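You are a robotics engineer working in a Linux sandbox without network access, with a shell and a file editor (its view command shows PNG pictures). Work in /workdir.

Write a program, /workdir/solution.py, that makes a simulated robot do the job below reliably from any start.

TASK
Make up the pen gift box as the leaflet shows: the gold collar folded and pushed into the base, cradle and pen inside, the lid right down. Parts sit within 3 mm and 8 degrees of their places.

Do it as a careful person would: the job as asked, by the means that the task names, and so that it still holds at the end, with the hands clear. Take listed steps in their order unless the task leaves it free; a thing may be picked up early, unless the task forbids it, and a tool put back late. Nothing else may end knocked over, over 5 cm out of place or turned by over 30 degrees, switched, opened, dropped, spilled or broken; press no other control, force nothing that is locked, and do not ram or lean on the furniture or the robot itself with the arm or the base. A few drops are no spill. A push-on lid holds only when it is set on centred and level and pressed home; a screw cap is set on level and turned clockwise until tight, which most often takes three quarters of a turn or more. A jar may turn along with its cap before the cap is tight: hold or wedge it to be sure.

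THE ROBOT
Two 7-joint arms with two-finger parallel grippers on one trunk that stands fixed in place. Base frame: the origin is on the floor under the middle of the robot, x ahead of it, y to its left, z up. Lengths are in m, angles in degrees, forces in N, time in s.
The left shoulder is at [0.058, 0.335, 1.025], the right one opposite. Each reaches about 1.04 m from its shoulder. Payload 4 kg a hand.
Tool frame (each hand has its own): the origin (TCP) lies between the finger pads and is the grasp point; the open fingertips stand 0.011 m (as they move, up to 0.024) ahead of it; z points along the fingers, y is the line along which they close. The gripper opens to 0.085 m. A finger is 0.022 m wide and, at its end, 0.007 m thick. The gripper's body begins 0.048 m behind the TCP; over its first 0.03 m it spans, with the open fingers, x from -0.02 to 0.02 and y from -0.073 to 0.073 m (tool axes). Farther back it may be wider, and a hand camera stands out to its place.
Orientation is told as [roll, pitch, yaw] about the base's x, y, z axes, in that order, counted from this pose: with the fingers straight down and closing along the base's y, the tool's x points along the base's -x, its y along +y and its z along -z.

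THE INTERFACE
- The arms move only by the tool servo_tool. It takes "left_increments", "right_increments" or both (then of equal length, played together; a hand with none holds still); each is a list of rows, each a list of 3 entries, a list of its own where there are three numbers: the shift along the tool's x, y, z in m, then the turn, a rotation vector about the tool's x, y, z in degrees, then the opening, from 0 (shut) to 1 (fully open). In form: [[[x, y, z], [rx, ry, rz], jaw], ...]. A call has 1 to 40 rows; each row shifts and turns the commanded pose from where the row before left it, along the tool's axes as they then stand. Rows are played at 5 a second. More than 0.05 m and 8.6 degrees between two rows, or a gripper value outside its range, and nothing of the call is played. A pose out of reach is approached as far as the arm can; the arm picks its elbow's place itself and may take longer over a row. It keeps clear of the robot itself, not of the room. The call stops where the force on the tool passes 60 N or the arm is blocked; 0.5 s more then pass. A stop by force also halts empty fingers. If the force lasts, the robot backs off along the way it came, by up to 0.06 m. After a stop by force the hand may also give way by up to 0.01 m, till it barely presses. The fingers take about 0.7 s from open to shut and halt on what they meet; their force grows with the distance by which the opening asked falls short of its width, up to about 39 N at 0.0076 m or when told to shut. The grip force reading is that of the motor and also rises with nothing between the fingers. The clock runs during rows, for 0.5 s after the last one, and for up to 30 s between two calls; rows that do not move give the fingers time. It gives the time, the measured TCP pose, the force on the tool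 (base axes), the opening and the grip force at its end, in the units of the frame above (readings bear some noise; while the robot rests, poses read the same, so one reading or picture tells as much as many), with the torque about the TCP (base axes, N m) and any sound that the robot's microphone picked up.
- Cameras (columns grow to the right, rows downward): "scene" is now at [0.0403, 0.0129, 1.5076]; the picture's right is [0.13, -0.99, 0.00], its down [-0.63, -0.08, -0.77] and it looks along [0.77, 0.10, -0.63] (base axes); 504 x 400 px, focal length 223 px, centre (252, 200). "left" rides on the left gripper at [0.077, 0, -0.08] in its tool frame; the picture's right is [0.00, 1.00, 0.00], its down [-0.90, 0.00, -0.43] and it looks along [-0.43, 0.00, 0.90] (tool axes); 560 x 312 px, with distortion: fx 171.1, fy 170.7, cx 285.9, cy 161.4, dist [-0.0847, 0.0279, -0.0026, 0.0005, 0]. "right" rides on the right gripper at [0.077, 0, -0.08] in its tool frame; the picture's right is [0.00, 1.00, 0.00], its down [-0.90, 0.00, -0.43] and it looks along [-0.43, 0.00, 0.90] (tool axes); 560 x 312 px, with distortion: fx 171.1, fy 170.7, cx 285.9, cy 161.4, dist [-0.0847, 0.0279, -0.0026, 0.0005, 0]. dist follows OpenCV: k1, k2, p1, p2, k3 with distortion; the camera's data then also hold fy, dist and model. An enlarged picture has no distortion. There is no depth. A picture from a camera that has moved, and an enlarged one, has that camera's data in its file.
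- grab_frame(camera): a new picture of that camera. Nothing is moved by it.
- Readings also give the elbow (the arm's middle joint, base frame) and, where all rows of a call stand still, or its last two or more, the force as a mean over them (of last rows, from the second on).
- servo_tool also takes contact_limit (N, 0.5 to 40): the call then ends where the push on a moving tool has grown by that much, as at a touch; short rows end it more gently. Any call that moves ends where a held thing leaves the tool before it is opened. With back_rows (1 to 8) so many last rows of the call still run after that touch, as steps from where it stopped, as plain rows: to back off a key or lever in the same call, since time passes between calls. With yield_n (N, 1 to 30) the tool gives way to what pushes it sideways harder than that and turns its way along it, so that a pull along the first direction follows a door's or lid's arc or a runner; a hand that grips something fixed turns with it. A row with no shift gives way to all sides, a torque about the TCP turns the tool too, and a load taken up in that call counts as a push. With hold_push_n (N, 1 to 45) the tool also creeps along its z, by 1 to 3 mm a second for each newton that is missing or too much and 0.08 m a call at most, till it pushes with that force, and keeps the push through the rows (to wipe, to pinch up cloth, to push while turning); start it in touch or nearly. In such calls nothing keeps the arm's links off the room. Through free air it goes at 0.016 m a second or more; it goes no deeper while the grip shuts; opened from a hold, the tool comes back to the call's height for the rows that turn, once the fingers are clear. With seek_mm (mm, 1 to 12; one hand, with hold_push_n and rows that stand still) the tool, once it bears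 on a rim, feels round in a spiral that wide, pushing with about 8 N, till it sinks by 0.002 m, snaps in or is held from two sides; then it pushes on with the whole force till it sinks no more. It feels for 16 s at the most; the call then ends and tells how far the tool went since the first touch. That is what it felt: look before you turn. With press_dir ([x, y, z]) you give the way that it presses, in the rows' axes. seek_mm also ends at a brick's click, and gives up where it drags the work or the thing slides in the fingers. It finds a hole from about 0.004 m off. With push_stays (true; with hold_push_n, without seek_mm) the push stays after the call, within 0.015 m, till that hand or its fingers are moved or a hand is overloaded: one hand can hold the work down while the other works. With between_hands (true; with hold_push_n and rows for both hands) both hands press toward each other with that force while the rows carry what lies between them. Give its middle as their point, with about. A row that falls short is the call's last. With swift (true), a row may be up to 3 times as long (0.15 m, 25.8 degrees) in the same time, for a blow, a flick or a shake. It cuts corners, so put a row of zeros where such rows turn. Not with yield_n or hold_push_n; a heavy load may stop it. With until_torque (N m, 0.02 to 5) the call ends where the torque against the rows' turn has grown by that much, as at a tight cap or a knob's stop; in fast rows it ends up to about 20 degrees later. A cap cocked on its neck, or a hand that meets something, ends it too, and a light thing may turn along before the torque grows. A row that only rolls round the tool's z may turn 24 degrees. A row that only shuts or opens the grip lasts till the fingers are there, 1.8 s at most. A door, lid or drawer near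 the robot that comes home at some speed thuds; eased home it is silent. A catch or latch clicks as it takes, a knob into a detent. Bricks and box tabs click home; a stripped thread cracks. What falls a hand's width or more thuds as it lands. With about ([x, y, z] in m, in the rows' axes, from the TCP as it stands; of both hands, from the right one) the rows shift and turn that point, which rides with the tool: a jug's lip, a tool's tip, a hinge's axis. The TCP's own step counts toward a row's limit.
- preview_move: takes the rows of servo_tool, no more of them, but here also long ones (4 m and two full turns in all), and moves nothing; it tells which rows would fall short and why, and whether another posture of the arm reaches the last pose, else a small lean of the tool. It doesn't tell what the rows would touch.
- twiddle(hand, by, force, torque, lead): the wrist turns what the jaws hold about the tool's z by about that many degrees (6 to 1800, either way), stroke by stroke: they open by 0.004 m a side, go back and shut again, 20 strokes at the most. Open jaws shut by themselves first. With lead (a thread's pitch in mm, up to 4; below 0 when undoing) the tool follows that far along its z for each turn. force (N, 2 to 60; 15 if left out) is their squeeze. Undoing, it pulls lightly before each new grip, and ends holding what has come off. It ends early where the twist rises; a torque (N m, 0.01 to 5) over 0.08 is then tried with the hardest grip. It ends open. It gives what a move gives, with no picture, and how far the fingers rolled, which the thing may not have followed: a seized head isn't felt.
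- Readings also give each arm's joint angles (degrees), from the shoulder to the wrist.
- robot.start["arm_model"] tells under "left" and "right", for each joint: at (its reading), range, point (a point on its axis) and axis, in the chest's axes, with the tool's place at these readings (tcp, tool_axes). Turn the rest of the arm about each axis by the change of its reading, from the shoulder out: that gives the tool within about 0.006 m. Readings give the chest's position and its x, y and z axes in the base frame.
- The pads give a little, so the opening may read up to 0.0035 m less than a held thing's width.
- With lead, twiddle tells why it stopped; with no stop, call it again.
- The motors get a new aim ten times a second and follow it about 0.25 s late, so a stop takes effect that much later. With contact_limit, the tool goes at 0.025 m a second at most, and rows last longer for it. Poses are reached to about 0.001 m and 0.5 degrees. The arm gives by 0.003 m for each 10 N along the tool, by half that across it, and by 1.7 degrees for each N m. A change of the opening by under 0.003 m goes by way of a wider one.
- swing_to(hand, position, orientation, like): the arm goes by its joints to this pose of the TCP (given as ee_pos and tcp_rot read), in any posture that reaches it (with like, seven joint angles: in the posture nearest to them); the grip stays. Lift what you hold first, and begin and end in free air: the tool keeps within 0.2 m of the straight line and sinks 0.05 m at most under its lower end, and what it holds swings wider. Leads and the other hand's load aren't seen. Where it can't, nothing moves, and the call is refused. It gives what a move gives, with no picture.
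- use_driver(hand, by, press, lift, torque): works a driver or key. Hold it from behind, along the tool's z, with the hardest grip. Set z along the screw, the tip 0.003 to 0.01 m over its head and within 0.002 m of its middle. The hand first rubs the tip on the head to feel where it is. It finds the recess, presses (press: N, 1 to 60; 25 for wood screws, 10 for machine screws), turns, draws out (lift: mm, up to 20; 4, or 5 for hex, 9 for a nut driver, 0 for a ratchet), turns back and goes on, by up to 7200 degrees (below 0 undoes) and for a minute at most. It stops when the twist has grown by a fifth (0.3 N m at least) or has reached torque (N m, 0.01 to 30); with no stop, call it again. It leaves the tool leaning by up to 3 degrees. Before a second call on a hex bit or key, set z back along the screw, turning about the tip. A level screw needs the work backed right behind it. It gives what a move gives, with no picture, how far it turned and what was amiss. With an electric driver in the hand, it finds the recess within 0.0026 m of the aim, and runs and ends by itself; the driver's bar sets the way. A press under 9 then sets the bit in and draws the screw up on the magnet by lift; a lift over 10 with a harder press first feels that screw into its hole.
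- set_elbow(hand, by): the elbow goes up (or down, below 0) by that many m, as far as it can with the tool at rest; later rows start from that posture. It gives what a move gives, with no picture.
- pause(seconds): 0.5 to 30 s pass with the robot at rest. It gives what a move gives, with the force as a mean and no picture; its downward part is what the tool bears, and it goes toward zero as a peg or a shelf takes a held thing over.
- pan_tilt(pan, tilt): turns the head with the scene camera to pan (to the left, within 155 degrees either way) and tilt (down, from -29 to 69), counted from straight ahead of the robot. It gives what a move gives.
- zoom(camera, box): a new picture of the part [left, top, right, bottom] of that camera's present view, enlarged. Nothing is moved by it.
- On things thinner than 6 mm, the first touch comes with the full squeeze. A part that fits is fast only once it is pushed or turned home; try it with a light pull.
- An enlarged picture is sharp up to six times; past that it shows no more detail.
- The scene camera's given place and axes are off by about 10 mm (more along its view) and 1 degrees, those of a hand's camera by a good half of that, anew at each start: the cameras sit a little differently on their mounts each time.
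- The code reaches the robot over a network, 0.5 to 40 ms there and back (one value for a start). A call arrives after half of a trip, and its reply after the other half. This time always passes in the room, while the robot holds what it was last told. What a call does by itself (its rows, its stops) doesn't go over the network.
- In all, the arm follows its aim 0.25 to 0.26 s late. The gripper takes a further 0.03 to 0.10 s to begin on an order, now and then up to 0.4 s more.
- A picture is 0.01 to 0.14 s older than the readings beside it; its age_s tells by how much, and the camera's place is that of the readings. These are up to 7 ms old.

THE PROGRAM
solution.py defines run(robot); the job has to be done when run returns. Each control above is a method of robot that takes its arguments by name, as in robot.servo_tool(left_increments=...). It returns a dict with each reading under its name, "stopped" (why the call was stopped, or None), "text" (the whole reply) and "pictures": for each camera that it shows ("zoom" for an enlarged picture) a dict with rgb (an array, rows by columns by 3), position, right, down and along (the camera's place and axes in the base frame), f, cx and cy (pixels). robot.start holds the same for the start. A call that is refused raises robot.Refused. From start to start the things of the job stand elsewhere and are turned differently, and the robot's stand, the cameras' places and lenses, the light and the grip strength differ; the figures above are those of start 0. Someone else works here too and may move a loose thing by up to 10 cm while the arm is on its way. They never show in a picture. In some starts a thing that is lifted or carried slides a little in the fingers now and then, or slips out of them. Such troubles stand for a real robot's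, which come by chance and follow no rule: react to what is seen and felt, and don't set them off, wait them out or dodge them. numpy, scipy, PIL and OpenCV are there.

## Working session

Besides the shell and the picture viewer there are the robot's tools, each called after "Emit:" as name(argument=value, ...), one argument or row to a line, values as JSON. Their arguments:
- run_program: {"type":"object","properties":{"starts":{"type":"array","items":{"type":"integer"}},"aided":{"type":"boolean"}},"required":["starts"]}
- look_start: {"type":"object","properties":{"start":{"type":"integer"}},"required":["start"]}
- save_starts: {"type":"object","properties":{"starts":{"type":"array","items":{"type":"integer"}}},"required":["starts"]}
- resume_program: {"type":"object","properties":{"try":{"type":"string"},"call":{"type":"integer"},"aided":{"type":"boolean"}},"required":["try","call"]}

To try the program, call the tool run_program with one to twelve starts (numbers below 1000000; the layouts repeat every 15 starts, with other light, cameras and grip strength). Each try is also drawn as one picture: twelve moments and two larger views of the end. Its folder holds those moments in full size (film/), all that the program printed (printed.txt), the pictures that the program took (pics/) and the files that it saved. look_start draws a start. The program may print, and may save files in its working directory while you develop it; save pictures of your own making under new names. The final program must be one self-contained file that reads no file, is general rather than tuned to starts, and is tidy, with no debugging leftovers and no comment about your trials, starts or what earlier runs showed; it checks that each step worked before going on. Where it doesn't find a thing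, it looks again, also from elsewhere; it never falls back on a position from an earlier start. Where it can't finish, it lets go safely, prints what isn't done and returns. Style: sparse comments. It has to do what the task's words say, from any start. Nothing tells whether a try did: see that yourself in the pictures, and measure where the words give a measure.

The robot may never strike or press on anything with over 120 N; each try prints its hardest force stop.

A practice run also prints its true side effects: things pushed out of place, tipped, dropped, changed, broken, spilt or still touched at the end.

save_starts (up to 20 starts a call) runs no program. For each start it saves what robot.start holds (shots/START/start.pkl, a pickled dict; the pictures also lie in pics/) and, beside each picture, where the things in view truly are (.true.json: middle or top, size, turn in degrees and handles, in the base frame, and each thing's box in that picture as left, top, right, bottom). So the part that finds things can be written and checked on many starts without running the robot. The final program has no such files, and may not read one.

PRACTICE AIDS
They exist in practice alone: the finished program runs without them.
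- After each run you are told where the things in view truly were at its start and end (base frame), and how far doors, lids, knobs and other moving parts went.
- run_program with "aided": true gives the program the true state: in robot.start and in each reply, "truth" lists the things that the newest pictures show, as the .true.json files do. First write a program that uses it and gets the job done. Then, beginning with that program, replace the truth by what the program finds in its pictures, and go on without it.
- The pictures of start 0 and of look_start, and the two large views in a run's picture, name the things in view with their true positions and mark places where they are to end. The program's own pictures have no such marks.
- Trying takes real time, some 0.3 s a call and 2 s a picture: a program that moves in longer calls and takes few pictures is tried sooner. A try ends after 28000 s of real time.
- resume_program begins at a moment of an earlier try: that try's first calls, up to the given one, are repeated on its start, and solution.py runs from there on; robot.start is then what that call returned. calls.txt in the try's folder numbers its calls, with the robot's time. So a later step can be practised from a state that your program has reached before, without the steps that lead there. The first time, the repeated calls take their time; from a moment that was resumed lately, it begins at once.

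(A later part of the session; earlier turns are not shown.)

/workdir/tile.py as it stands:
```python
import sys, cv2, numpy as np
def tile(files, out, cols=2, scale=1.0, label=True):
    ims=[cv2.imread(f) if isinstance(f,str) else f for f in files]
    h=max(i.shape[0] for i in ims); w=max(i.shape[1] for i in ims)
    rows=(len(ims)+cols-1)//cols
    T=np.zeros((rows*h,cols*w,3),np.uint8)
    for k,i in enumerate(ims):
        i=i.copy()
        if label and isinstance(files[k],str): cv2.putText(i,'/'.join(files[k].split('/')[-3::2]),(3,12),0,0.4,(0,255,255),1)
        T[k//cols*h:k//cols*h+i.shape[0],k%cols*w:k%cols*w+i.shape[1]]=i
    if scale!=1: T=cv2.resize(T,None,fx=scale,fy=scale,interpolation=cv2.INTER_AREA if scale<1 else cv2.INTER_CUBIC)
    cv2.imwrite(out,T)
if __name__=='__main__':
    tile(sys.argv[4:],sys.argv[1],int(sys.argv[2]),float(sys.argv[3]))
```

View /tmp/a.png

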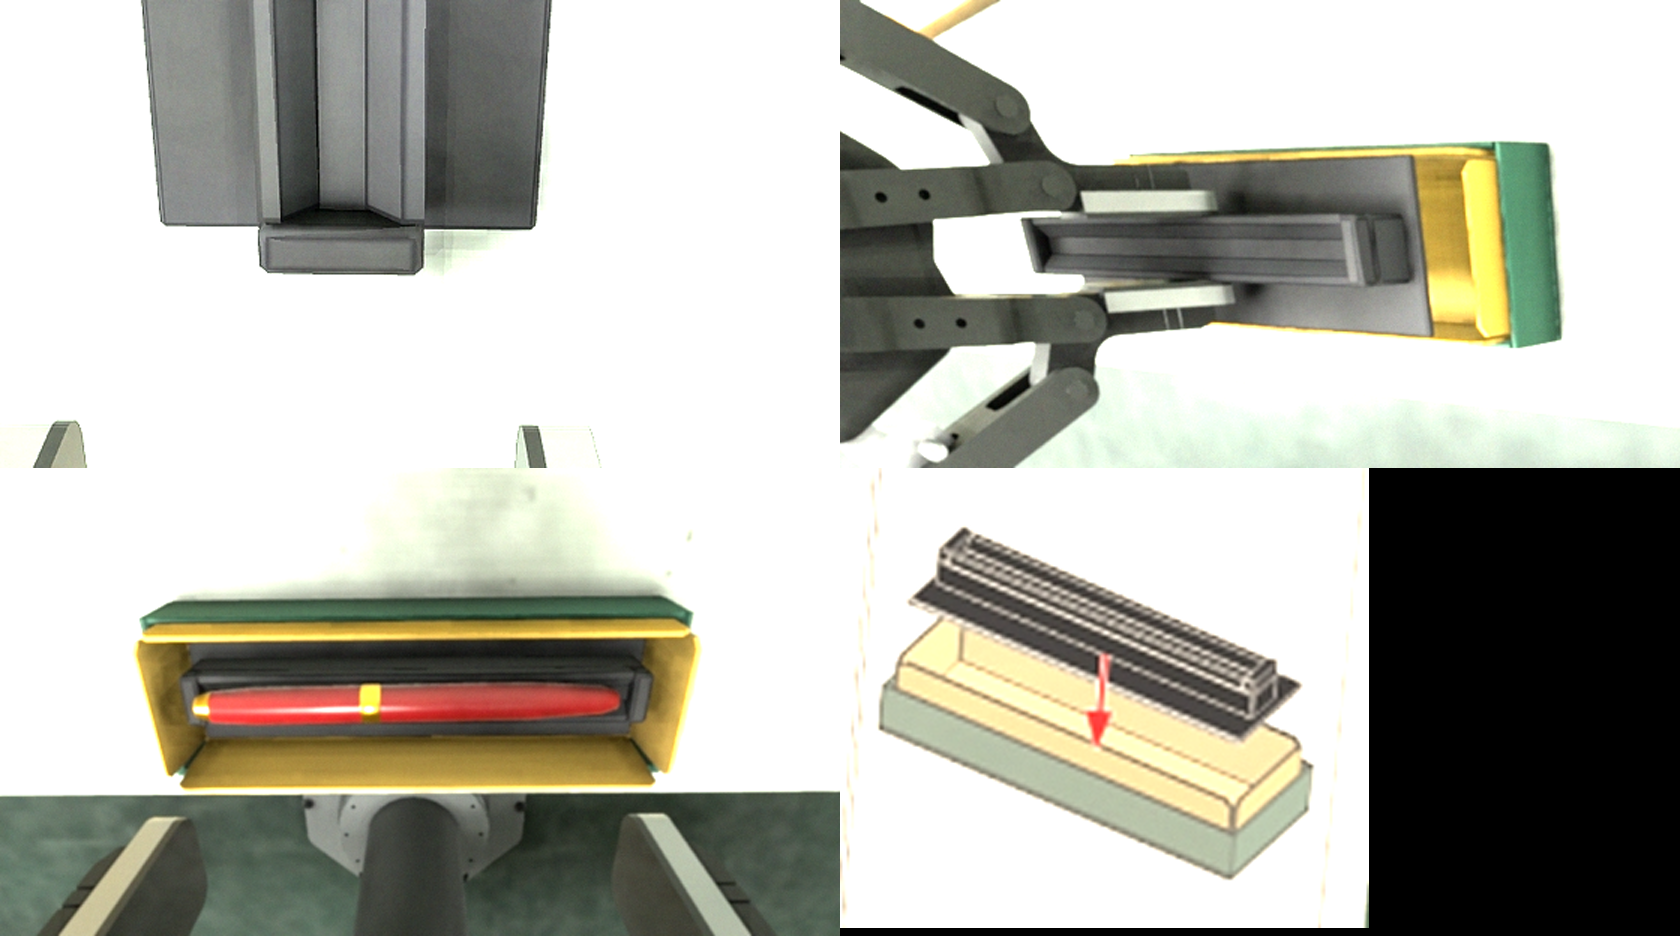

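```bash
cd /workdir; ls; ls dev runs shots; cat dev/base.py
```

```text
dev
pics
runs
shots
solution.py
start0
tile.py
dev:
base.py
e1.py
e2.py
e3.py
e4.py
e5.py
e6.py
e7.py
e8.py
kin.py
model.py

runs:
002_start0
003_start0
004_start0
005_start0
006_start0
007_start0
008_start1
009_start1

shots:
0
1
10
11
12
13
14
2
3
4
5
6
7
8
9
import numpy as np, cv2
from scipy.spatial.transform import Rotation as Rot
np.set_printoptions(precision=4, suppress=True, linewidth=160)
DOWN = np.diag([-1., 1., -1.])
Z = np.array([0, 0, 1.])
def rpy(roll=0., pitch=0., yaw=0.):
    return Rot.from_euler('xyz', [roll, pitch, yaw], degrees=True).as_matrix() @ DOWN
def rz(a): return Rot.from_euler('z', a, degrees=True).as_matrix()
def unit(v): v = np.asarray(v, float); return v/np.linalg.norm(v)
def rot(axis, a): return Rot.from_rotvec(unit(axis)*np.radians(a)).as_matrix()
def frame(z, x):
    z = unit(z); x = unit(np.asarray(x, float)-z*(z@x)); return np.c_[x, np.cross(z, x), z]
def hdir(a): return np.array([np.cos(np.radians(a)), np.sin(np.radians(a)), 0])
class Kin:
    def __init__(s, m, chest):
        s.q0 = np.radians(m['at']); s.lo, s.hi = np.radians(m['range']).T
        s.lo[6], s.hi[6] = -99, 99
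        s.pt = np.array(m['point'])+chest; s.ax = np.array(m['axis']); s.ax /= np.linalg.norm(s.ax, axis=1)[:, None]
        s.tcp = np.array(m['tcp'])+chest; s.R = np.array(m['tool_axes']).T
    def fk(s, q):
        Rs = Rot.from_rotvec(s.ax*(q-s.q0)[:, None]).as_matrix()
        R = np.eye(3); t = np.zeros(3); P = []; A = []
        for i in range(7):
            P.append(R@s.pt[i]+t); A.append(R@s.ax[i])
            t = t+R@(s.pt[i]-Rs[i]@s.pt[i]); R = R@Rs[i]
        return R@s.tcp+t, R@s.R, np.array(P), np.array(A)
    def ik(s, p, R, q, it=40):
        q = np.array(q, float)
        for _ in range(it):
            p1, R1, P, A = s.fk(q)
            e = np.r_[p-p1, 0.3*Rot.from_matrix(R@R1.T).as_rotvec()]
            if np.linalg.norm(e) < 5e-4: break
            J = np.r_[np.cross(A, p1-P).T, 0.3*A.T]
            for _ in range(2):
                dq = J.T@np.linalg.solve(J@J.T+1e-4*np.eye(6), e)
                bad = ((q+dq > s.hi) | (q+dq < s.lo)); J[:, bad] = 0
                if not bad.any(): break
            q = np.clip(q+dq*min(1, 0.3/max(1e-9, np.abs(dq).max())), s.lo, s.hi)
        return q, np.linalg.norm(e)
class Arm:
    def __init__(s, bot, name):
        s.bot, s.name = bot, name
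        s.kin = Kin(bot.last['arm_model'][name], np.array(bot.last['chest position']))
        s.sync(); s.jaw = min(1., bot.last[name+'_width']/0.085)
    def sync(s):
        s.p, s.R = s.pos, s.rot
    pos = property(lambda s: np.array(s.bot.last[s.name+'_ee_pos']))
    rot = property(lambda s: rpy(*s.bot.last[s.name+'_tcp_rot']))
    force = property(lambda s: np.array(s.bot.last[s.name+'_ft_force']))
    torque = property(lambda s: np.array(s.bot.last[s.name+'_torque']))
    width = property(lambda s: s.bot.last[s.name+'_width'])
    grip = property(lambda s: s.bot.last[s.name+'_gripper_force'])
    joints = property(lambda s: s.bot.last[s.name+'_joint angles'])
    def rows(s, way, step=0.04, turn=8., ):
        rows = []; p, R, j = s.p, s.R, s.jaw
        for w in way:
            p1 = p if w[0] is None else np.asarray(w[0], float)
            R1 = R if w[1] is None else w[1]
            j1 = j if w[2] is None else w[2]
            rv = Rot.from_matrix(R.T @ R1).as_rotvec()
            n = int(max(1, np.ceil(np.linalg.norm(p1-p)/step-1e-6), np.ceil(np.degrees(np.linalg.norm(rv))/turn-1e-6), w[3] if len(w) > 3 else 1))
            for k in range(n):
                Rk = R @ Rot.from_rotvec(rv*k/n).as_matrix()
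                rows.append([(Rk.T @ (p1-p)/n).tolist(), np.degrees(rv/n).tolist(), float(np.clip(j+(j1-j)*(k+1)/n, 0, 1))])
            p, R, j = p1, R1, j1
        return rows, (p, R, j)
    def path(s, way, step=0.04, turn=8., **kw):
        rows, end = s.rows(way, step, turn)
        for i in range(0, len(rows), 40):
            r = s.bot.call('servo_tool', **{s.name+'_increments': rows[i:i+40]}, **kw)
            short = [k+': '+str(r[k]) for k in r if 'out of reach' in k]
            if r['stopped'] or short:
                print('  stopped:', r['stopped'], short); s.sync(); s.jaw = rows[i:i+40][-1][2]
                return r
        s.p, s.R, s.jaw = end
        return r
    def go(s, p=None, R=None, jaw=None, n=1, **kw):
        return s.path([(p, R, jaw, n)], **kw)
    def plan(s, p, R):
        p = np.asarray(p, float)
        c = np.cross(s.R[:, 2], R[:, 2]); ang = np.arctan2(np.linalg.norm(c), s.R[:, 2]@R[:, 2])
        sw = c/max(1e-9, np.linalg.norm(c))*ang
        M = (Rot.from_rotvec(sw).as_matrix()@s.R).T@R
        phi = np.degrees(np.arctan2(M[1, 0], M[0, 0]))
        def pose(t, phi): return s.p+(p-s.p)*t, Rot.from_rotvec(sw*t).as_matrix()@s.R@rz(phi*t)
        q = np.radians(s.joints)
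        for t in np.linspace(0, 1, 7)[1:]: q, e = s.kin.ik(*pose(t, phi), q)
        sign = np.sign(s.kin.ax[6]@s.kin.R[:, 2])
        k = np.round(q[6]/(2*np.pi)); q[6] -= k*2*np.pi; phi -= k*360*sign
        n = int(max(1, np.ceil(np.linalg.norm(p-s.p)/0.04), np.ceil(np.hypot(np.degrees(ang), phi)/8.)))
        return [(*pose((i+1)/n, phi), None) for i in range(n)], np.degrees(q), e
    def travel(s, p, R, jaw=None):
        way, q, e = s.plan(p, R)
        way[0] = (*way[0][:2], jaw)
        r = s.path(way, step=0.05, turn=8.5)
        print('   travel predicted', q.round(), round(e, 4), 'got', s.joints)
        return r
    def fix(s):
        p, R = s.p, s.R
        s.sync(); s.go(p, R, n=2)
    def show(s, tag=''):
        e = Rot.from_matrix(s.rot @ s.R.T).as_rotvec(degrees=True)
        print(f'[{s.bot.n}] {tag} {s.name[0]} pos', s.pos, 'err', np.round((s.pos-s.p)*1e3, 1), 'rot', np.round(e, 1), 'F', s.force, 'T', s.torque, 'w', s.width, 'g', s.grip)
class Bot:
    def __init__(s, robot, model=None):
        s.robot = robot; s.last = dict(robot.start); s.n = 0; s.truth = {}
        s.last.setdefault('arm_model', model)
        s.note(robot.start)
        s.L, s.Rt = Arm(s, 'left'), Arm(s, 'right')
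    def note(s, r):
        for o in r.get('truth') or []: s.truth[o['name']] = o
    def call(s, f, **kw):
        r = getattr(s.robot, f)(**kw); s.n += 1
        s.last.update(r); s.note(r)
        for k in r:
            if 'sound' in k or 'heard' in k or 'microph' in k: print('   ', k, r[k])
        return r
    def zoom(s, cam, pic, P, half):
        d = np.asarray(P)-pic['position']
        u = pic['cx']+pic['f']*d@pic['right']/(d@pic['along']); v = pic['cy']+pic['f']*d@pic['down']/(d@pic['along'])
        h, w = pic['rgb'].shape[:2]
        hw = half; hh = half*h/w
        u = np.clip(u, hw, w-hw); v = np.clip(v, hh, h-hh)
        return s.call('zoom', camera=cam, box=[int(u-hw), int(v-hh), int(u+hw), int(v+hh)])['pictures']['zoom']
    def peek(s, arm, P, half=70):
        pic = dict(position=arm.pos+arm.rot@[0.077, 0, -0.08], right=arm.rot[:, 1], down=arm.rot@[-0.902, 0, -0.431], along=arm.rot@[-0.431, 0, 0.902], f=171, cx=286, cy=161, rgb=np.zeros((312, 560)))
        return s.zoom(arm.name, pic, P, half)
    def grab(s, cam):
        return s.call('grab_frame', camera=cam)['pictures'][cam]
    def walls(s):
        return {k.split()[3]: o['now'] for k, o in s.truth.items() if 'wall' in k}
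    def tell(s, *names):
        for n in names:
            for k, o in s.truth.items():
                if k.endswith(n): print('    ', n, o['centre'], 'yaw', o.get('yaw'), 'tilt', o.get('tilt'), o.get('foot_top_z'), s.walls() if n == 'collar' else '')
    def both(s, wl, wr, **kw):
        (a, ea), (c, ec) = s.L.rows(wl, 0.05, 8.5), s.Rt.rows(wr, 0.05, 8.5)
        assert len(a) == len(c), (len(a), len(c))
        r = s.call('servo_tool', left_increments=a, right_increments=c, **kw)
        short = [k+': '+str(r[k]) for k in r if 'out of reach' in k]
        if r['stopped'] or short:
            print('  stopped:', r['stopped'], short); s.L.sync(); s.Rt.sync()
        else:
            s.L.p, s.L.R, s.L.jaw = ea; s.Rt.p, s.Rt.R, s.Rt.jaw = ec
        return r
def tilted(x, t):
    x = unit(x); return frame(-Z*np.cos(np.radians(t))+x*np.sin(np.radians(t)), x)
X = np.array([1., 0, 0]); Y = np.array([0, 1., 0])
def cs(a): return np.cos(np.radians(a)), np.sin(np.radians(a))
```

```bash
cd /workdir; cat dev/e6.py; echo -----------; cat dev/e7.py; echo -----------; cat dev/e8.py
```

```text
def run(robot):
    b = Bot(robot); L, R = b.L, b.Rt
    T = b.truth
    o = T['pen box base']; c = np.array(o['centre']); u = hdir(o['yaw']); u *= -np.sign(u[1])
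    G = tilted(u, 25); p = np.array([c[0], c[1], 0.767])
    R.go([0.5, -0.35, 1.0])
    L.travel([0.6, 0.2, 0.95], G)
    L.go(p+[0, 0, 0.06]); L.go(p, step=0.02); L.go(jaw=0.053/0.085); L.go(n=2); L.show('grip')
    L.go(p+[0, 0, 0.06], step=0.02)
    W = np.array([0.555, -0.02, 0.767])
    L.travel(W+[0, 0, 0.06], tilted(-Y, 25)); L.go(W, step=0.02); L.go(jaw=1); L.go(W+[0, 0, 0.08]); b.tell('base')
    o = T['gold card collar']; c = np.array(o['centre']); u = hdir(o['yaw']); u *= np.sign(u[1])
    p = c+u*0.103; p[2] = 0.7635
    L.travel(p+[0, 0, 0.05], tilted(-u, 0), 0.8)
    L.go(p, step=0.02); L.go(jaw=0.041/0.085, n=6); L.go(n=2); L.show('grip'); b.tell('collar')
    dz = L.pos[2]-0.7528
    L.go(p+[0, 0, 0.05], step=0.01)
    u = Y
    c = np.array([0.6, 0.0, 0.885])
    L.travel(c+u*0.103+Z*dz, tilted(-u, 0)); L.fix(); L.show(); b.tell('collar')
    def pose(side, phi, uu):
        d = side*X*np.cos(np.radians(phi))+Z*np.sin(np.radians(phi))
        return c+side*X*0.025+d*0.021+u*uu, frame(u, d*side)
    p, G = pose(-1, 0, -0.13)
    R.travel(p+Z*0.05-u*0.03, G, 0.45); R.go(p); R.show()
    for side, top, hold in [(-1, 110, 0), (1, 110, 15)]:
        R.go(*pose(side, 0, -0.13), 0.35); R.fix()
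        R.go(*pose(side, 0, -0.088), step=0.015)
        R.go(jaw=0, n=6); R.show('pinch')
        R.path([(*pose(side, phi, -0.088), None) for phi in range(5, top+1, 5)]); R.show(); b.tell('collar')
        if hold: b.call('pause', seconds=hold)
        R.path([(*pose(side, phi, -0.088), None) for phi in range(top-5, 55, -5)])
        R.go(jaw=0.2, n=3)
        R.go(R.p-u*0.06); b.tell('collar')
    def tab(side, phi, r=0.034):
        k, s = cs(phi); d = side*u*k+Z*s
        return c+side*u*0.082+d*r, frame(-d, X), None
    R.go(*tab(-1, 0, 0.075)[:2], 0.45); R.fix()
    R.go(*tab(-1, 0)[:2], step=0.015); R.go(jaw=0, n=6); R.show('tab 2'); b.tell('collar')
    L.go(jaw=0.8, n=3); L.go(L.p+Z*0.04+u*0.04); b.tell('collar')
    L.travel(*tab(1, 0, 0.09)[:2], 0.45); L.fix(); b.tell('collar')
    L.go(*tab(1, 0)[:2], step=0.015); L.go(jaw=0, n=6); L.show('tab 1'); b.tell('collar')
    def sweep(a0, a1, b0, b1):
        n = int(max(abs(a1-a0), abs(b1-b0))/5)
        b.both([tab(1, a0+(a1-a0)*(i+1)/n) for i in range(n)], [tab(-1, b0+(b1-b0)*(i+1)/n) for i in range(n)])
        L.show(); R.show(); b.tell('collar'); print(L.joints, R.joints)
    sweep(0, 55, 0, 115); b.call('zoom', camera='scene', box=[190, 130, 340, 290])
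    sweep(55, 115, 115, 55); sweep(115, 60, 55, 60)
    R.go(jaw=0.2, n=3); R.go(*tab(-1, 60, 0.09)[:2]); b.tell('collar'); b.grab('left')
    R.go(R.p-Y*0.1)
    o = T['pen box base']; cb = np.array(o['centre']); cb[2] = 0.764
    b.peek(R, cb, 130)
    L.go(L.p+cb+Z*0.02-c, step=0.02); b.tell('collar', 'base'); L.show()
    L.go(L.p-Z*0.02, step=0.005); b.tell('collar', 'base'); L.show()
    L.go(jaw=0.2, n=4); b.tell('collar', 'base')
    L.go(L.p-L.R[:, 2]*0.05, step=0.015); b.tell('collar', 'base')
    L.travel(cb+[0, 0, 0.09], tilted(X, 0), 0.9); b.peek(L, cb, 130); b.tell('collar', 'base')
    L.go([cb[0], cb[1], 0.785], step=0.02); L.fix(); L.show()
    for z in np.arange(0.778, 0.745, -0.003):
        L.go([cb[0], cb[1], z], n=2); L.show(round(z, 3)); b.tell('collar')
        if L.force[2] > 40: break
    L.go(L.p+Z*0.01); L.go([cb[0], cb[1], 0.85], step=0.02); b.peek(L, cb, 130); b.peek(R, cb, 70); b.tell('collar', 'base')
-----------
def run(robot):
    b = Bot(robot, MODEL); L, R = b.L, b.Rt
    T = b.truth
    L.go(L.p+Z*0.03, jaw=1); L.go([0.554, -0.02, 0.88]); R.go([0.5, -0.3, 0.98])
    b.peek(L, [0.554, -0.02, 0.76], 110)
    c = np.array([0.771, 0.315, 0.751]); u = hdir(5)
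    G = tilted(u, 15)
    L.travel(c+Z*0.10, G, 0.5); b.peek(L, c, 130)
    L.go(c+Z*0.05-u*0.09, tilted(u, 0)); b.peek(L, c-u*0.08, 60)
    p = c.copy(); p[2] = 0.7745
    L.go(p+Z*0.03, G); L.go(p, step=0.015); L.go(jaw=0, n=8); L.show('cradle'); b.tell('cradle')
    L.go(p+Z*0.06, step=0.02); b.tell('cradle'); b.grab('left')
    W = np.array([0.554, -0.0203, 0.7745+0.0045])
    L.travel(W+Z*0.05, tilted(-Y, 15)); L.fix(); L.show(); b.tell('cradle', 'base')
    b.peek(R, W, 60); b.grab('left')
    L.go(W, step=0.005, contact_limit=5); L.show(); b.tell('cradle', 'base')
    L.go(jaw=(L.width+0.007)/0.085, n=4); L.go(L.p+Z*0.08, step=0.02); b.tell('cradle', 'collar', 'base')
    L.travel(W+Z*0.07, tilted(X, 0), 1); b.peek(L, W-Z*0.02, 130)
    L.go([0.55, 0.3, 0.95])
    c = np.array([0.764, -0.237, 0.746]); u = hdir(-12)
    G = tilted(u, 15); p = c.copy(); p[2] = 0.7685
    R.travel(c+Z*0.09, G, 0.4); b.peek(R, c, 130)
    R.go(p, step=0.015); R.go(jaw=0, n=8); R.show('pen'); b.tell('pen')
    R.go(p+Z*0.06, step=0.02); b.tell('pen'); b.grab('right')
    W = np.array([0.554, -0.0203, 0.7685+0.012])
    R.travel(W+Z*0.04, tilted(Y, 15)); R.fix(); R.show(); b.tell('pen')
    R.go(W, step=0.005, contact_limit=3); R.show(); b.tell('pen')
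    R.go(jaw=(R.width+0.007)/0.085, n=4); R.go(R.p+Z*0.08, step=0.02); b.tell('pen', 'cradle', 'collar', 'base')
    R.travel(W+Z*0.07, tilted(X, 0), 1); b.peek(R, W-Z*0.02, 130)
    c = np.array([0.715, -0.032, 0.75]); u = hdir(-3)
    G = tilted(u, 15); p = c.copy(); p[2] = 0.767
    R.travel(c+Z*0.09, G, 1); b.peek(R, c, 130)
    R.go(p, step=0.015); R.go(jaw=0.052/0.085, n=6); R.show('lid'); b.tell('lid')
    R.go(p+Z*0.06, step=0.02); b.tell('lid'); b.grab('right')
    W = np.array([0.554, -0.0203, 0.767+0.024])
    R.travel(W+Z*0.04, tilted(Y, 15)); R.fix(); R.show(); b.tell('lid')
    L.travel([0.50, 0.2, 0.86], tilted([0.2, -1, 0], 55))
    b.peek(L, W, 70)
    for z in np.arange(0.016, -0.004, -0.002):
        R.go(W+Z*z, n=2); R.show(round(z, 3)); b.tell('lid', 'collar')
        if R.force[2] > 25: break
    b.peek(L, W, 70)
-----------
def run(robot):
    b = Bot(robot, MODEL); L, R = b.L, b.Rt
    T = b.truth
    W = np.array([0.556, -0.021, 0.766])
    R.travel(W+Z*0.06, tilted(Y, 0), 0); R.go(n=3)
    for y in [0.0, 0.05, -0.05]:
        R.go(W+Z*0.045+Y*y); R.fix()
        R.go(W+Z*0.015+Y*y, step=0.002, contact_limit=3); R.show(); b.tell('pen'); 
        R.go(R.p-Z*0.005, n=3); R.show(); b.tell('pen', 'cradle'); print(T['lacquer pen'])
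        R.go(W+Z*0.045+Y*y); b.tell('pen')
    R.travel(W+Z*0.06, tilted(X, 0), 1); b.peek(R, W+Y*0.06, 50); b.peek(R, W-Y*0.06, 50)
```

```bash
cd /workdir; cat runs/009_start1/printed.txt | tail -70; ls shots/1 shots/1/pics; cat shots/1/pics/*scene*.true.json
```

```text
   travel predicted [ 11.  55.  22.  59. -20.  54.   4.] 0.0001 got [11.1, 55.0, 21.4, 59.0, -19.1, 54.3, 3.9]
[11] cradle l pos [0.7691 0.3163 0.7748] err [-1.9  1.3  0.3] rot [0.2 0.3 0.1] F [ 0.1 -0.5 -0.4] T [ 0.02  0.02 -0.01] w 0.0181 g 27.9
     cradle [0.77, 0.316, 0.751] yaw -175.0 tilt 0 [0.74, 0.762] 
     cradle [0.771, 0.317, 0.81] yaw -175.0 tilt 0 [0.799, 0.821] 
   travel predicted [ 23.  48. -10.  78.  -7.  47.  65.] 0.0001 got [22.8, 48.0, -10.6, 78.6, -7.0, 47.0, 64.9]
[15]  l pos [ 0.5552 -0.021   0.8295] err [ 1.2 -0.7  0.5] rot [0.1 0.4 0.2] F [ 0.   0.2 -0.3] T [-0.03  0.    0.  ] w 0.0181 g 27.5
     cradle [0.555, -0.022, 0.805] yaw 90.0 tilt 1 [0.794, 0.817] 
     base [0.554, -0.02, 0.752] yaw 90.0 tilt 0 [0.74, 0.764] 
  stopped: stopped in row 6 (left hand): the force on the tool changed by as much as was asked; the commanded pose now lies on the row's line, as far along as the tool got []
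[18]  l pos [ 0.5549 -0.0207  0.8094] err [0. 0. 0.] rot [0. 0. 0.] F [-0.4 -0.3 -0.1] T [ 0.01 -0.04 -0.01] w 0.0181 g 28.2
     cradle [0.555, -0.022, 0.786] yaw 90.0 tilt 1 [0.772, 0.799] 
     base [0.554, -0.021, 0.752] yaw 90.0 tilt 0 [0.74, 0.764] 
     cradle [0.555, -0.021, 0.755] yaw 90.0 tilt 0 [0.744, 0.766] 
     collar [0.554, -0.021, 0.744] yaw -90.0 tilt 0 [0.743, 0.744] {'back': 88.5, 'front': 87.6, 'right': 88.1, 'left': 88.6}
     base [0.554, -0.021, 0.752] yaw 90.0 tilt 0 [0.74, 0.764] 
   travel predicted [ 44.  51.  19.  66. -16.  66. -25.] 0.0 got [44.1, 50.6, 18.9, 66.3, -15.9, 65.7, -25.4]
   travel predicted [ 16.  56.  16.  59. -10.  53. -16.] 0.0001 got [16.4, 55.7, 15.7, 59.4, -9.6, 52.0, -16.1]
[27] pen r pos [ 0.7618 -0.2381  0.769 ] err [-2.2 -1.1  0.5] rot [ 0.1 -0.  -0.2] F [-0.2 -0.8  1.4] T [0.   0.02 0.01] w 0.0118 g 29.1
     pen [0.764, -0.238, 0.746] yaw -12.0 tilt 33 [0.738, 0.754] 
     pen [0.765, -0.238, 0.805] yaw -12.0 tilt 33 [0.796, 0.813] 
   travel predicted [ 13.  48. -22.  83.   4.  44.  61.] 0.0 got [12.8, 47.8, -21.4, 83.3, 3.3, 44.3, 61.1]
[31]  r pos [ 0.5549 -0.0198  0.8203] err [ 0.9  0.5 -0.2] rot [ 0.  -0.3 -0.1] F [-0.6 -0.5 -0.1] T [ 0.03 -0.02  0.  ] w 0.0118 g 28.8
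     pen [0.555, -0.018, 0.795] yaw 90.0 tilt 34 [0.785, 0.805] 
  stopped: stopped in row 8 (right hand): the force on the tool changed by as much as was asked; the commanded pose now lies on the row's line, as far along as the tool got []
[32]  r pos [ 0.5553 -0.0204  0.7928] err [0. 0. 0.] rot [0. 0. 0.] F [-1.   0.5  0.5] T [ 0.04 -0.01  0.01] w 0.0118 g 29.0
     pen [0.555, -0.018, 0.768] yaw 90.0 tilt 34 [0.758, 0.779] 
     pen [0.556, -0.018, 0.768] yaw 90.0 tilt 34 [0.757, 0.779] 
     cradle [0.556, -0.021, 0.755] yaw 90.0 tilt 0 [0.744, 0.766] 
     collar [0.555, -0.021, 0.744] yaw -90.0 tilt 0 [0.743, 0.744] {'back': 89.0, 'front': 87.1, 'right': 87.9, 'left': 88.8}
     base [0.555, -0.021, 0.752] yaw 90.0 tilt 0 [0.74, 0.764] 
   travel predicted [ 37.  47.  10.  72.  -8.  61. -26.] 0.0 got [36.3, 47.1, 8.7, 72.2, -7.6, 61.2, -26.6]
   travel predicted [ 33.  58.  14.  53.  -5.  56. -28.] 0.0 got [32.4, 58.1, 13.0, 52.5, -4.6, 57.0, -27.5]
[40] lid r pos [ 0.7154 -0.0318  0.7664] err [ 0.4  0.2 -0.6] rot [ 0.1 -0.   0.1] F [-0.4 -0.2 -0.9] T [-0.05  0.07  0.  ] w 0.0581 g 17.5
     lid [0.716, -0.032, 0.75] yaw 177.0 tilt 0 [0.74, 0.76] 
     lid [0.716, -0.031, 0.81] yaw 177.0 tilt 0 [0.8, 0.82] 
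   travel predicted [ 11.  48. -24.  82.   6.  46.  59.] 0.0 got [11.8, 47.5, -23.4, 82.5, 5.1, 45.4, 59.3]
[44]  r pos [ 0.5537 -0.0209  0.8301] err [-0.3 -0.6 -0.9] rot [0.2 0.1 0.2] F [-0.2 -0.4 -1.5] T [ 0.03 -0.03 -0.01] w 0.0581 g 17.7
     lid [0.554, -0.021, 0.814] yaw -90.0 tilt 0 [0.803, 0.824] 
   travel predicted [-36.  48. -28. 114. -57.  43. 144.] 0.0 got [-41.6, 50.6, -36.7, 113.9, -49.1, 37.1, 137.2]
[47] 0.016 r pos [ 0.5538 -0.0207  0.8053] err [-0.2 -0.4 -1.7] rot [0.2 0.1 0.2] F [ 0.2  0.  -0.5] T [-0.06 -0.02 -0.01] w 0.0581 g 17.1
     lid [0.554, -0.02, 0.789] yaw -90.0 tilt 0 [0.779, 0.799] 
     collar [0.555, -0.021, 0.744] yaw -90.0 tilt 0 [0.743, 0.744] {'back': 89.0, 'front': 87.1, 'right': 87.9, 'left': 88.8}
[48] 0.014 r pos [ 0.5541 -0.0206  0.8035] err [ 0.1 -0.3 -1.5] rot [0.2 0.1 0.2] F [-0.9 -0.5 -0.2] T [-0.01  0.02 -0.03] w 0.0581 g 17.4
     lid [0.554, -0.02, 0.787] yaw -90.0 tilt 0 [0.777, 0.797] 
     collar [0.555, -0.021, 0.744] yaw -90.0 tilt 0 [0.743, 0.744] {'back': 89.0, 'front': 87.1, 'right': 87.9, 'left': 88.8}
[49] 0.012 r pos [ 0.5543 -0.0216  0.8024] err [ 0.3 -1.3 -0.6] rot [0.2 0.1 0.2] F [-0.6  0.3 -0.2] T [-0.01  0.01 -0.01] w 0.0581 g 17.3
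     lid [0.554, -0.021, 0.786] yaw -90.0 tilt 0 [0.776, 0.796] 
     collar [0.555, -0.021, 0.744] yaw -90.0 tilt 0 [0.743, 0.744] {'back': 89.0, 'front': 87.1, 'right': 87.9, 'left': 88.8}
[50] 0.01 r pos [ 0.5547 -0.0212  0.8015] err [ 0.7 -0.9  0.5] rot [0.1 0.  0.1] F [-0.6 -0.2  3.6] T [-0.08  0.05 -0.04] w 0.0581 g 17.4
     lid [0.555, -0.021, 0.785] yaw -90.0 tilt 0 [0.775, 0.795] 
     collar [0.555, -0.021, 0.744] yaw -90.0 tilt 0 [0.743, 0.744] {'back': 89.2, 'front': 87.4, 'right': 87.9, 'left': 88.8}
[51] 0.008 r pos [ 0.5545 -0.0211  0.8013] err [ 0.5 -0.8  2.3] rot [ 0.  -0.1  0.1] F [-0.2  0.   4.7] T [-0.11 -0.01 -0.06] w 0.0581 g 17.6
     lid [0.555, -0.021, 0.785] yaw -90.0 tilt 0 [0.775, 0.795] 
     collar [0.555, -0.02, 0.744] yaw -90.0 tilt 0 [0.743, 0.744] {'back': 89.5, 'front': 87.4, 'right': 87.9, 'left': 89.2}
[52] 0.006 r pos [ 0.5547 -0.021   0.801 ] err [ 0.7 -0.7  4. ] rot [ 0.  -0.1  0.2] F [-0.3 -0.6  7.6] T [-0.17  0.08 -0.06] w 0.0581 g 18.1
     lid [0.555, -0.021, 0.785] yaw -90.0 tilt 0 [0.775, 0.795] 
     collar [0.555, -0.02, 0.743] yaw -90.0 tilt 0 [0.743, 0.744] {'back': 89.8, 'front': 87.9, 'right': 88.3, 'left': 89.7}
[53] 0.004 r pos [ 0.5542 -0.0212  0.7938] err [ 0.2 -0.9 -1.2] rot [0.1 0.1 0.2] F [ 0.1 -0.3  0.8] T [-0.02 -0.04 -0.02] w 0.0581 g 17.8
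     lid [0.554, -0.021, 0.777] yaw -90.0 tilt 0 [0.767, 0.787] 
     collar [0.555, -0.02, 0.744] yaw -90.0 tilt 0 [0.743, 0.744] {'back': 91.4, 'front': 87.1, 'right': 88.1, 'left': 90.1}
[54] 0.002 r pos [ 0.5545 -0.0213  0.7919] err [ 0.5 -1.  -1.1] rot [0.2 0.  0.2] F [-0.1  0.4  1. ] T [ 0.   -0.02 -0.07] w 0.0581 g 17.5
     lid [0.555, -0.021, 0.775] yaw -90.0 tilt 0 [0.765, 0.786] 
     collar [0.555, -0.02, 0.744] yaw -90.0 tilt 0 [0.743, 0.744] {'back': 90.8, 'front': 87.6, 'right': 88.3, 'left': 90.0}
[55] 0.0 r pos [ 0.5539 -0.0213  0.7903] err [-0.1 -1.  -0.7] rot [0.1 0.  0.3] F [ 1.2 -0.8  1.3] T [-0.07 -0.01  0.03] w 0.0581 g 18.0
     lid [0.554, -0.021, 0.774] yaw -90.0 tilt 0 [0.764, 0.784] 
     collar [0.555, -0.021, 0.744] yaw -90.0 tilt 0 [0.743, 0.744] {'back': 90.8, 'front': 87.7, 'right': 88.3, 'left': 90.0}
[56] -0.002 r pos [ 0.5539 -0.0213  0.7902] err [-0.1 -1.   1.2] rot [-0.   0.1  0.2] F [-1.2 -0.6  5.4] T [-0.01  0.07  0.  ] w 0.0581 g 16.9
     lid [0.554, -0.021, 0.774] yaw -90.0 tilt 0 [0.764, 0.784] 
     collar [0.555, -0.021, 0.744] yaw -90.0 tilt 0 [0.743, 0.744] {'back': 90.8, 'front': 87.7, 'right': 88.3, 'left': 89.9}
shots/1:
pics
start.pkl

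shots/1/pics:
000_left.json
000_left.png
000_left.true.json
000_right.json
000_right.png
000_right.true.json
000_scene.json
000_scene.png
000_scene.true.json
{"time_s": 0.0, "things": [{"name": "pen box base", "centre": [0.817, 0.106, 0.752], "size": [0.172, 0.058, 0.024], "yaw": 122.0, "tilt": 0, "foot_top_z": [0.74, 0.764], "box": [228, 213, 261, 232]}, {"name": "gold card collar", "centre": [0.658, 0.16, 0.753], "size": [0.164, 0.05, 0.002], "yaw": -80.0, "tilt": 0, "foot_top_z": [0.752, 0.753], "box": [213, 239, 247, 250]}, {"name": "velvet pen cradle", "centre": [0.771, 0.315, 0.751], "size": [0.161, 0.047, 0.022], "yaw": -175.0, "tilt": 0, "foot_top_z": [0.74, 0.762], "box": [198, 215, 209, 239]}, {"name": "lacquer pen", "centre": [0.764, -0.237, 0.746], "size": [0.138, 0.012, 0.012], "yaw": -12.0, "tilt": 0, "foot_top_z": [0.74, 0.752], "box": [307, 225, 310, 245]}, {"name": "pen box lid", "centre": [0.715, -0.032, 0.75], "size": [0.172, 0.058, 0.02], "yaw": 177.0, "tilt": 0, "foot_top_z": [0.74, 0.76], "box": [262, 225, 276, 254]}, {"name": "pen rest", "centre": [0.65, -0.2, 0.745], "size": [0.09, 0.04, 0.01], "yaw": -90.0, "tilt": 0, "foot_top_z": [0.74, 0.749], "box": [294, 248, 314, 257]}, {"name": "gold card collar left wall", "centre": [0.641, 0.258, 0.753], "handles": [[0.639, 0.264, 0.753]], "moves": "turns", "axis": [0.98, 0.18, 0.0], "pivot": [0.644, 0.241, 0.753], "now": -0.0, "shut_open": [90.0, 0.0], "box": [206, 242, 213, 250]}, {"name": "gold card collar front wall", "centre": [0.617, 0.153, 0.753], "handles": [[0.61, 0.152, 0.753]], "moves": "turns", "axis": [-0.18, 0.98, 0.0], "pivot": [0.633, 0.156, 0.753], "now": -0.0, "shut_open": [90.0, 0.0], "box": [213, 247, 247, 256]}, {"name": "gold card collar back wall", "centre": [0.699, 0.168, 0.753],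 "handles": [[0.706, 0.169, 0.753]], "moves": "turns", "axis": [0.18, -0.98, 0.0], "pivot": [0.683, 0.165, 0.753], "now": -0.0, "shut_open": [90.0, 0.0], "box": [214, 234, 246, 241]}, {"name": "gold card collar right wall", "centre": [0.675, 0.063, 0.753], "handles": [[0.677, 0.056, 0.753]], "moves": "turns", "axis": [-0.98, -0.18, 0.0], "pivot": [0.672, 0.079, 0.753], "now": -0.0, "shut_open": [90.0, 0.0], "box": [246, 239, 254, 247]}]}
```

View /workdir/start0/pics/000_scene.png

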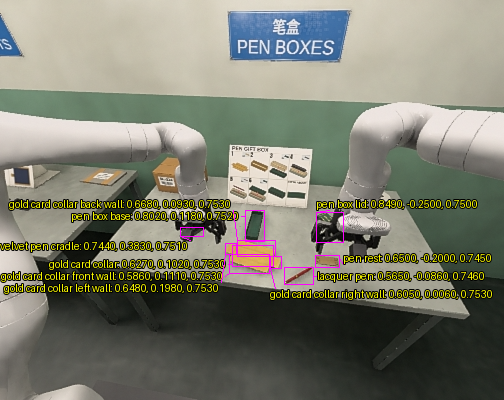

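Emit:
resume_program(
  try="009_start1",
  call=114,
  aided=true,
)

```text
start 1: the program ran to its end; ended at 227 s after 20 calls; force stops 0; side effects: none; picture: runs/010_start1/film.png
truly, at the start (base frame, m): pen box base middle [0.817, 0.106, 0.752], turned 122.0 degrees; gold card collar middle [0.658, 0.16, 0.753], turned -80.0 degrees; velvet pen cradle middle [0.771, 0.315, 0.751], turned -175.0 degrees; lacquer pen middle [0.764, -0.237, 0.746], turned -12.0 degrees; pen box lid middle [0.715, -0.032, 0.75], turned 177.0 degrees; pen rest middle [0.65, -0.2, 0.745], turned -90.0 degrees; gold card collar left wall middle [0.641, 0.258, 0.753], turned to -0.0 degrees (shut 90.0, open 0.0); gold card collar front wall middle [0.617, 0.153, 0.753], turned to -0.0 degrees (shut 90.0, open 0.0); gold card collar back wall middle [0.699, 0.168, 0.753], turned to -0.0 degrees (shut 90.0, open 0.0); gold card collar right wall middle [0.675, 0.063, 0.753], turned to -0.0 degrees (shut 90.0, open 0.0)
truly, at the end (base frame, m): pen box base middle [0.556, -0.02, 0.752], turned 90.0 degrees; gold card collar middle [0.557, -0.019, 0.744], turned -90.0 degrees; velvet pen cradle middle [0.558, -0.019, 0.755], turned 90.0 degrees; lacquer pen middle [0.558, -0.017, 0.767], turned 90.0 degrees; pen box lid middle [0.715, -0.032, 0.75], turned 177.0 degrees; gold card collar back wall middle [0.582, -0.019, 0.76], turned to 90.0 degrees (shut 90.0, open 0.0); gold card collar front wall middle [0.53, -0.02, 0.76], turned to 86.1 degrees (shut 90.0, open 0.0); gold card collar right wall middle [0.557, -0.103, 0.76], turned to 86.8 degrees (shut 90.0, open 0.0); gold card collar left wall middle [0.556, 0.063, 0.76], turned to 89.9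 degrees (shut 90.0, open 0.0); pen rest middle [0.65, -0.2, 0.745], turned -90.0 degrees; wooden block middle [0.658, 0.16, 0.746], turned -80.0 degrees
truly, parts that move: gold card collar left wall turns from 90 (shut) to 0 (open) degrees: -0 at the start, -0 to 89.9 on the way, 89.9 at the end; gold card collar front wall turns from 90 (shut) to 0 (open) degrees: -0 at the start, -0 to 88 on the way, 86.1 at the end; gold card collar back wall turns from 90 (shut) to 0 (open) degrees: -0 at the start, -0 to 90 on the way, 90 at the end; gold card collar right wall turns from 90 (shut) to 0 (open) degrees: -0 at the start, -0 to 88.3 on the way, 86.8 at the end
d pose now lies on the row's line, as far along as the tool got []
[5]  r pos [ 0.5562 -0.0211  0.7981] err [0. 0. 0.] rot [0. 0. 0.] F [-0.1  0.   1.4] T [ 0.02  0.01 -0.02] w 0.0 g 18.8
     pen [0.557, -0.019, 0.768] yaw 90.0 tilt 34 [0.758, 0.779] 
[6]  r pos [ 0.556  -0.0208  0.7957] err [-0.2  0.3  2.6] rot [ 0.  -0.1 -0. ] F [-0.3 -0.8  6.1] T [-0.02  0.01  0.07] w 0.0 g 18.8
     pen [0.557, -0.018, 0.766] yaw 90.0 tilt 34 [0.758, 0.775] 
     cradle [0.557, -0.02, 0.755] yaw 90.0 tilt 0 [0.744, 0.766] 
{'name': 'lacquer pen', 'centre': [0.557, -0.018, 0.766], 'size': [0.138, 0.012, 0.012], 'yaw': 90.0, 'tilt': 34, 'foot_top_z': [0.758, 0.775]}
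     pen [0.557, -0.018, 0.767] yaw 90.0 tilt 34 [0.758, 0.775] 
  stopped: stopped in row 11 (right hand): the force on the tool changed by as much as was asked; the commanded pose now lies on the row's line, as far along as the tool got []
[10]  r pos [0.556  0.0291 0.7964] err [0. 0. 0.] rot [0. 0. 0.] F [ 0.4 -0.5  1.8] T [ 0.01  0.   -0.03] w 0.0 g 22.5
     pen [0.557, -0.018, 0.767] yaw 90.0 tilt 34 [0.758, 0.775] 
[11]  r pos [0.5565 0.0296 0.7954] err [0.5 0.5 4. ] rot [ 0.  -0.2  0. ] F [-1.1 -1.3  7.6] T [-0.08  0.07 -0.03] w 0.0 g 22.1
     pen [0.558, -0.018, 0.766] yaw 90.0 tilt 35 [0.758, 0.775] 
     cradle [0.558, -0.019, 0.755] yaw 90.0 tilt 0 [0.744, 0.766] 
{'name': 'lacquer pen', 'centre': [0.558, -0.018, 0.766], 'size': [0.138, 0.012, 0.012], 'yaw': 90.0, 'tilt': 35, 'foot_top_z': [0.758, 0.775]}
     pen [0.558, -0.018, 0.767] yaw 90.0 tilt 34 [0.758, 0.775] 
  stopped: stopped in row 10 (right hand): the force on the tool changed by as much as was asked; the commanded pose now lies on the row's line, as far along as the tool got []
[15]  r pos [ 0.5546 -0.0729  0.7961] err [0. 0. 0.] rot [0. 0. 0.] F [-0.8 -1.   0.6] T [ 0.04 -0.02 -0.02] w 0.0 g 22.7
     pen [0.558, -0.018, 0.767] yaw 90.0 tilt 34 [0.758, 0.775] 
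[16]  r pos [ 0.5548 -0.0726  0.7957] err [0.2 0.3 4.6] rot [ 0.2 -0.2 -0. ] F [-1.3 -1.3  7.1] T [ 0.05 -0.03  0.02] w 0.0 g 22.0
     pen [0.558, -0.018, 0.766] yaw 90.0 tilt 34 [0.758, 0.775] 
     cradle [0.558, -0.019, 0.755] yaw 90.0 tilt 0 [0.744, 0.766] 
{'name': 'lacquer pen', 'centre': [0.558, -0.018, 0.766], 'size': [0.138, 0.012, 0.012], 'yaw': 90.0, 'tilt': 34, 'foot_top_z': [0.758, 0.775]}
     pen [0.558, -0.017, 0.767] yaw 90.0 tilt 34 [0.758, 0.775] 
   travel predicted [ 36.  49.   9.  73.  -8.  58. -26.] 0.0 got [36.1, 49.4, 8.4, 72.3, -7.3, 59.3, -27.3]
```

```bash
cd /workdir; ls runs/010_start1/pics | head; python3 tile.py /tmp/t.png 2 1.5 runs/010_start1/pics/*zoom*.png
```

```text
142_zoom.json
142_zoom.png
163_zoom.json
163_zoom.png
164_zoom.json
164_zoom.png
```

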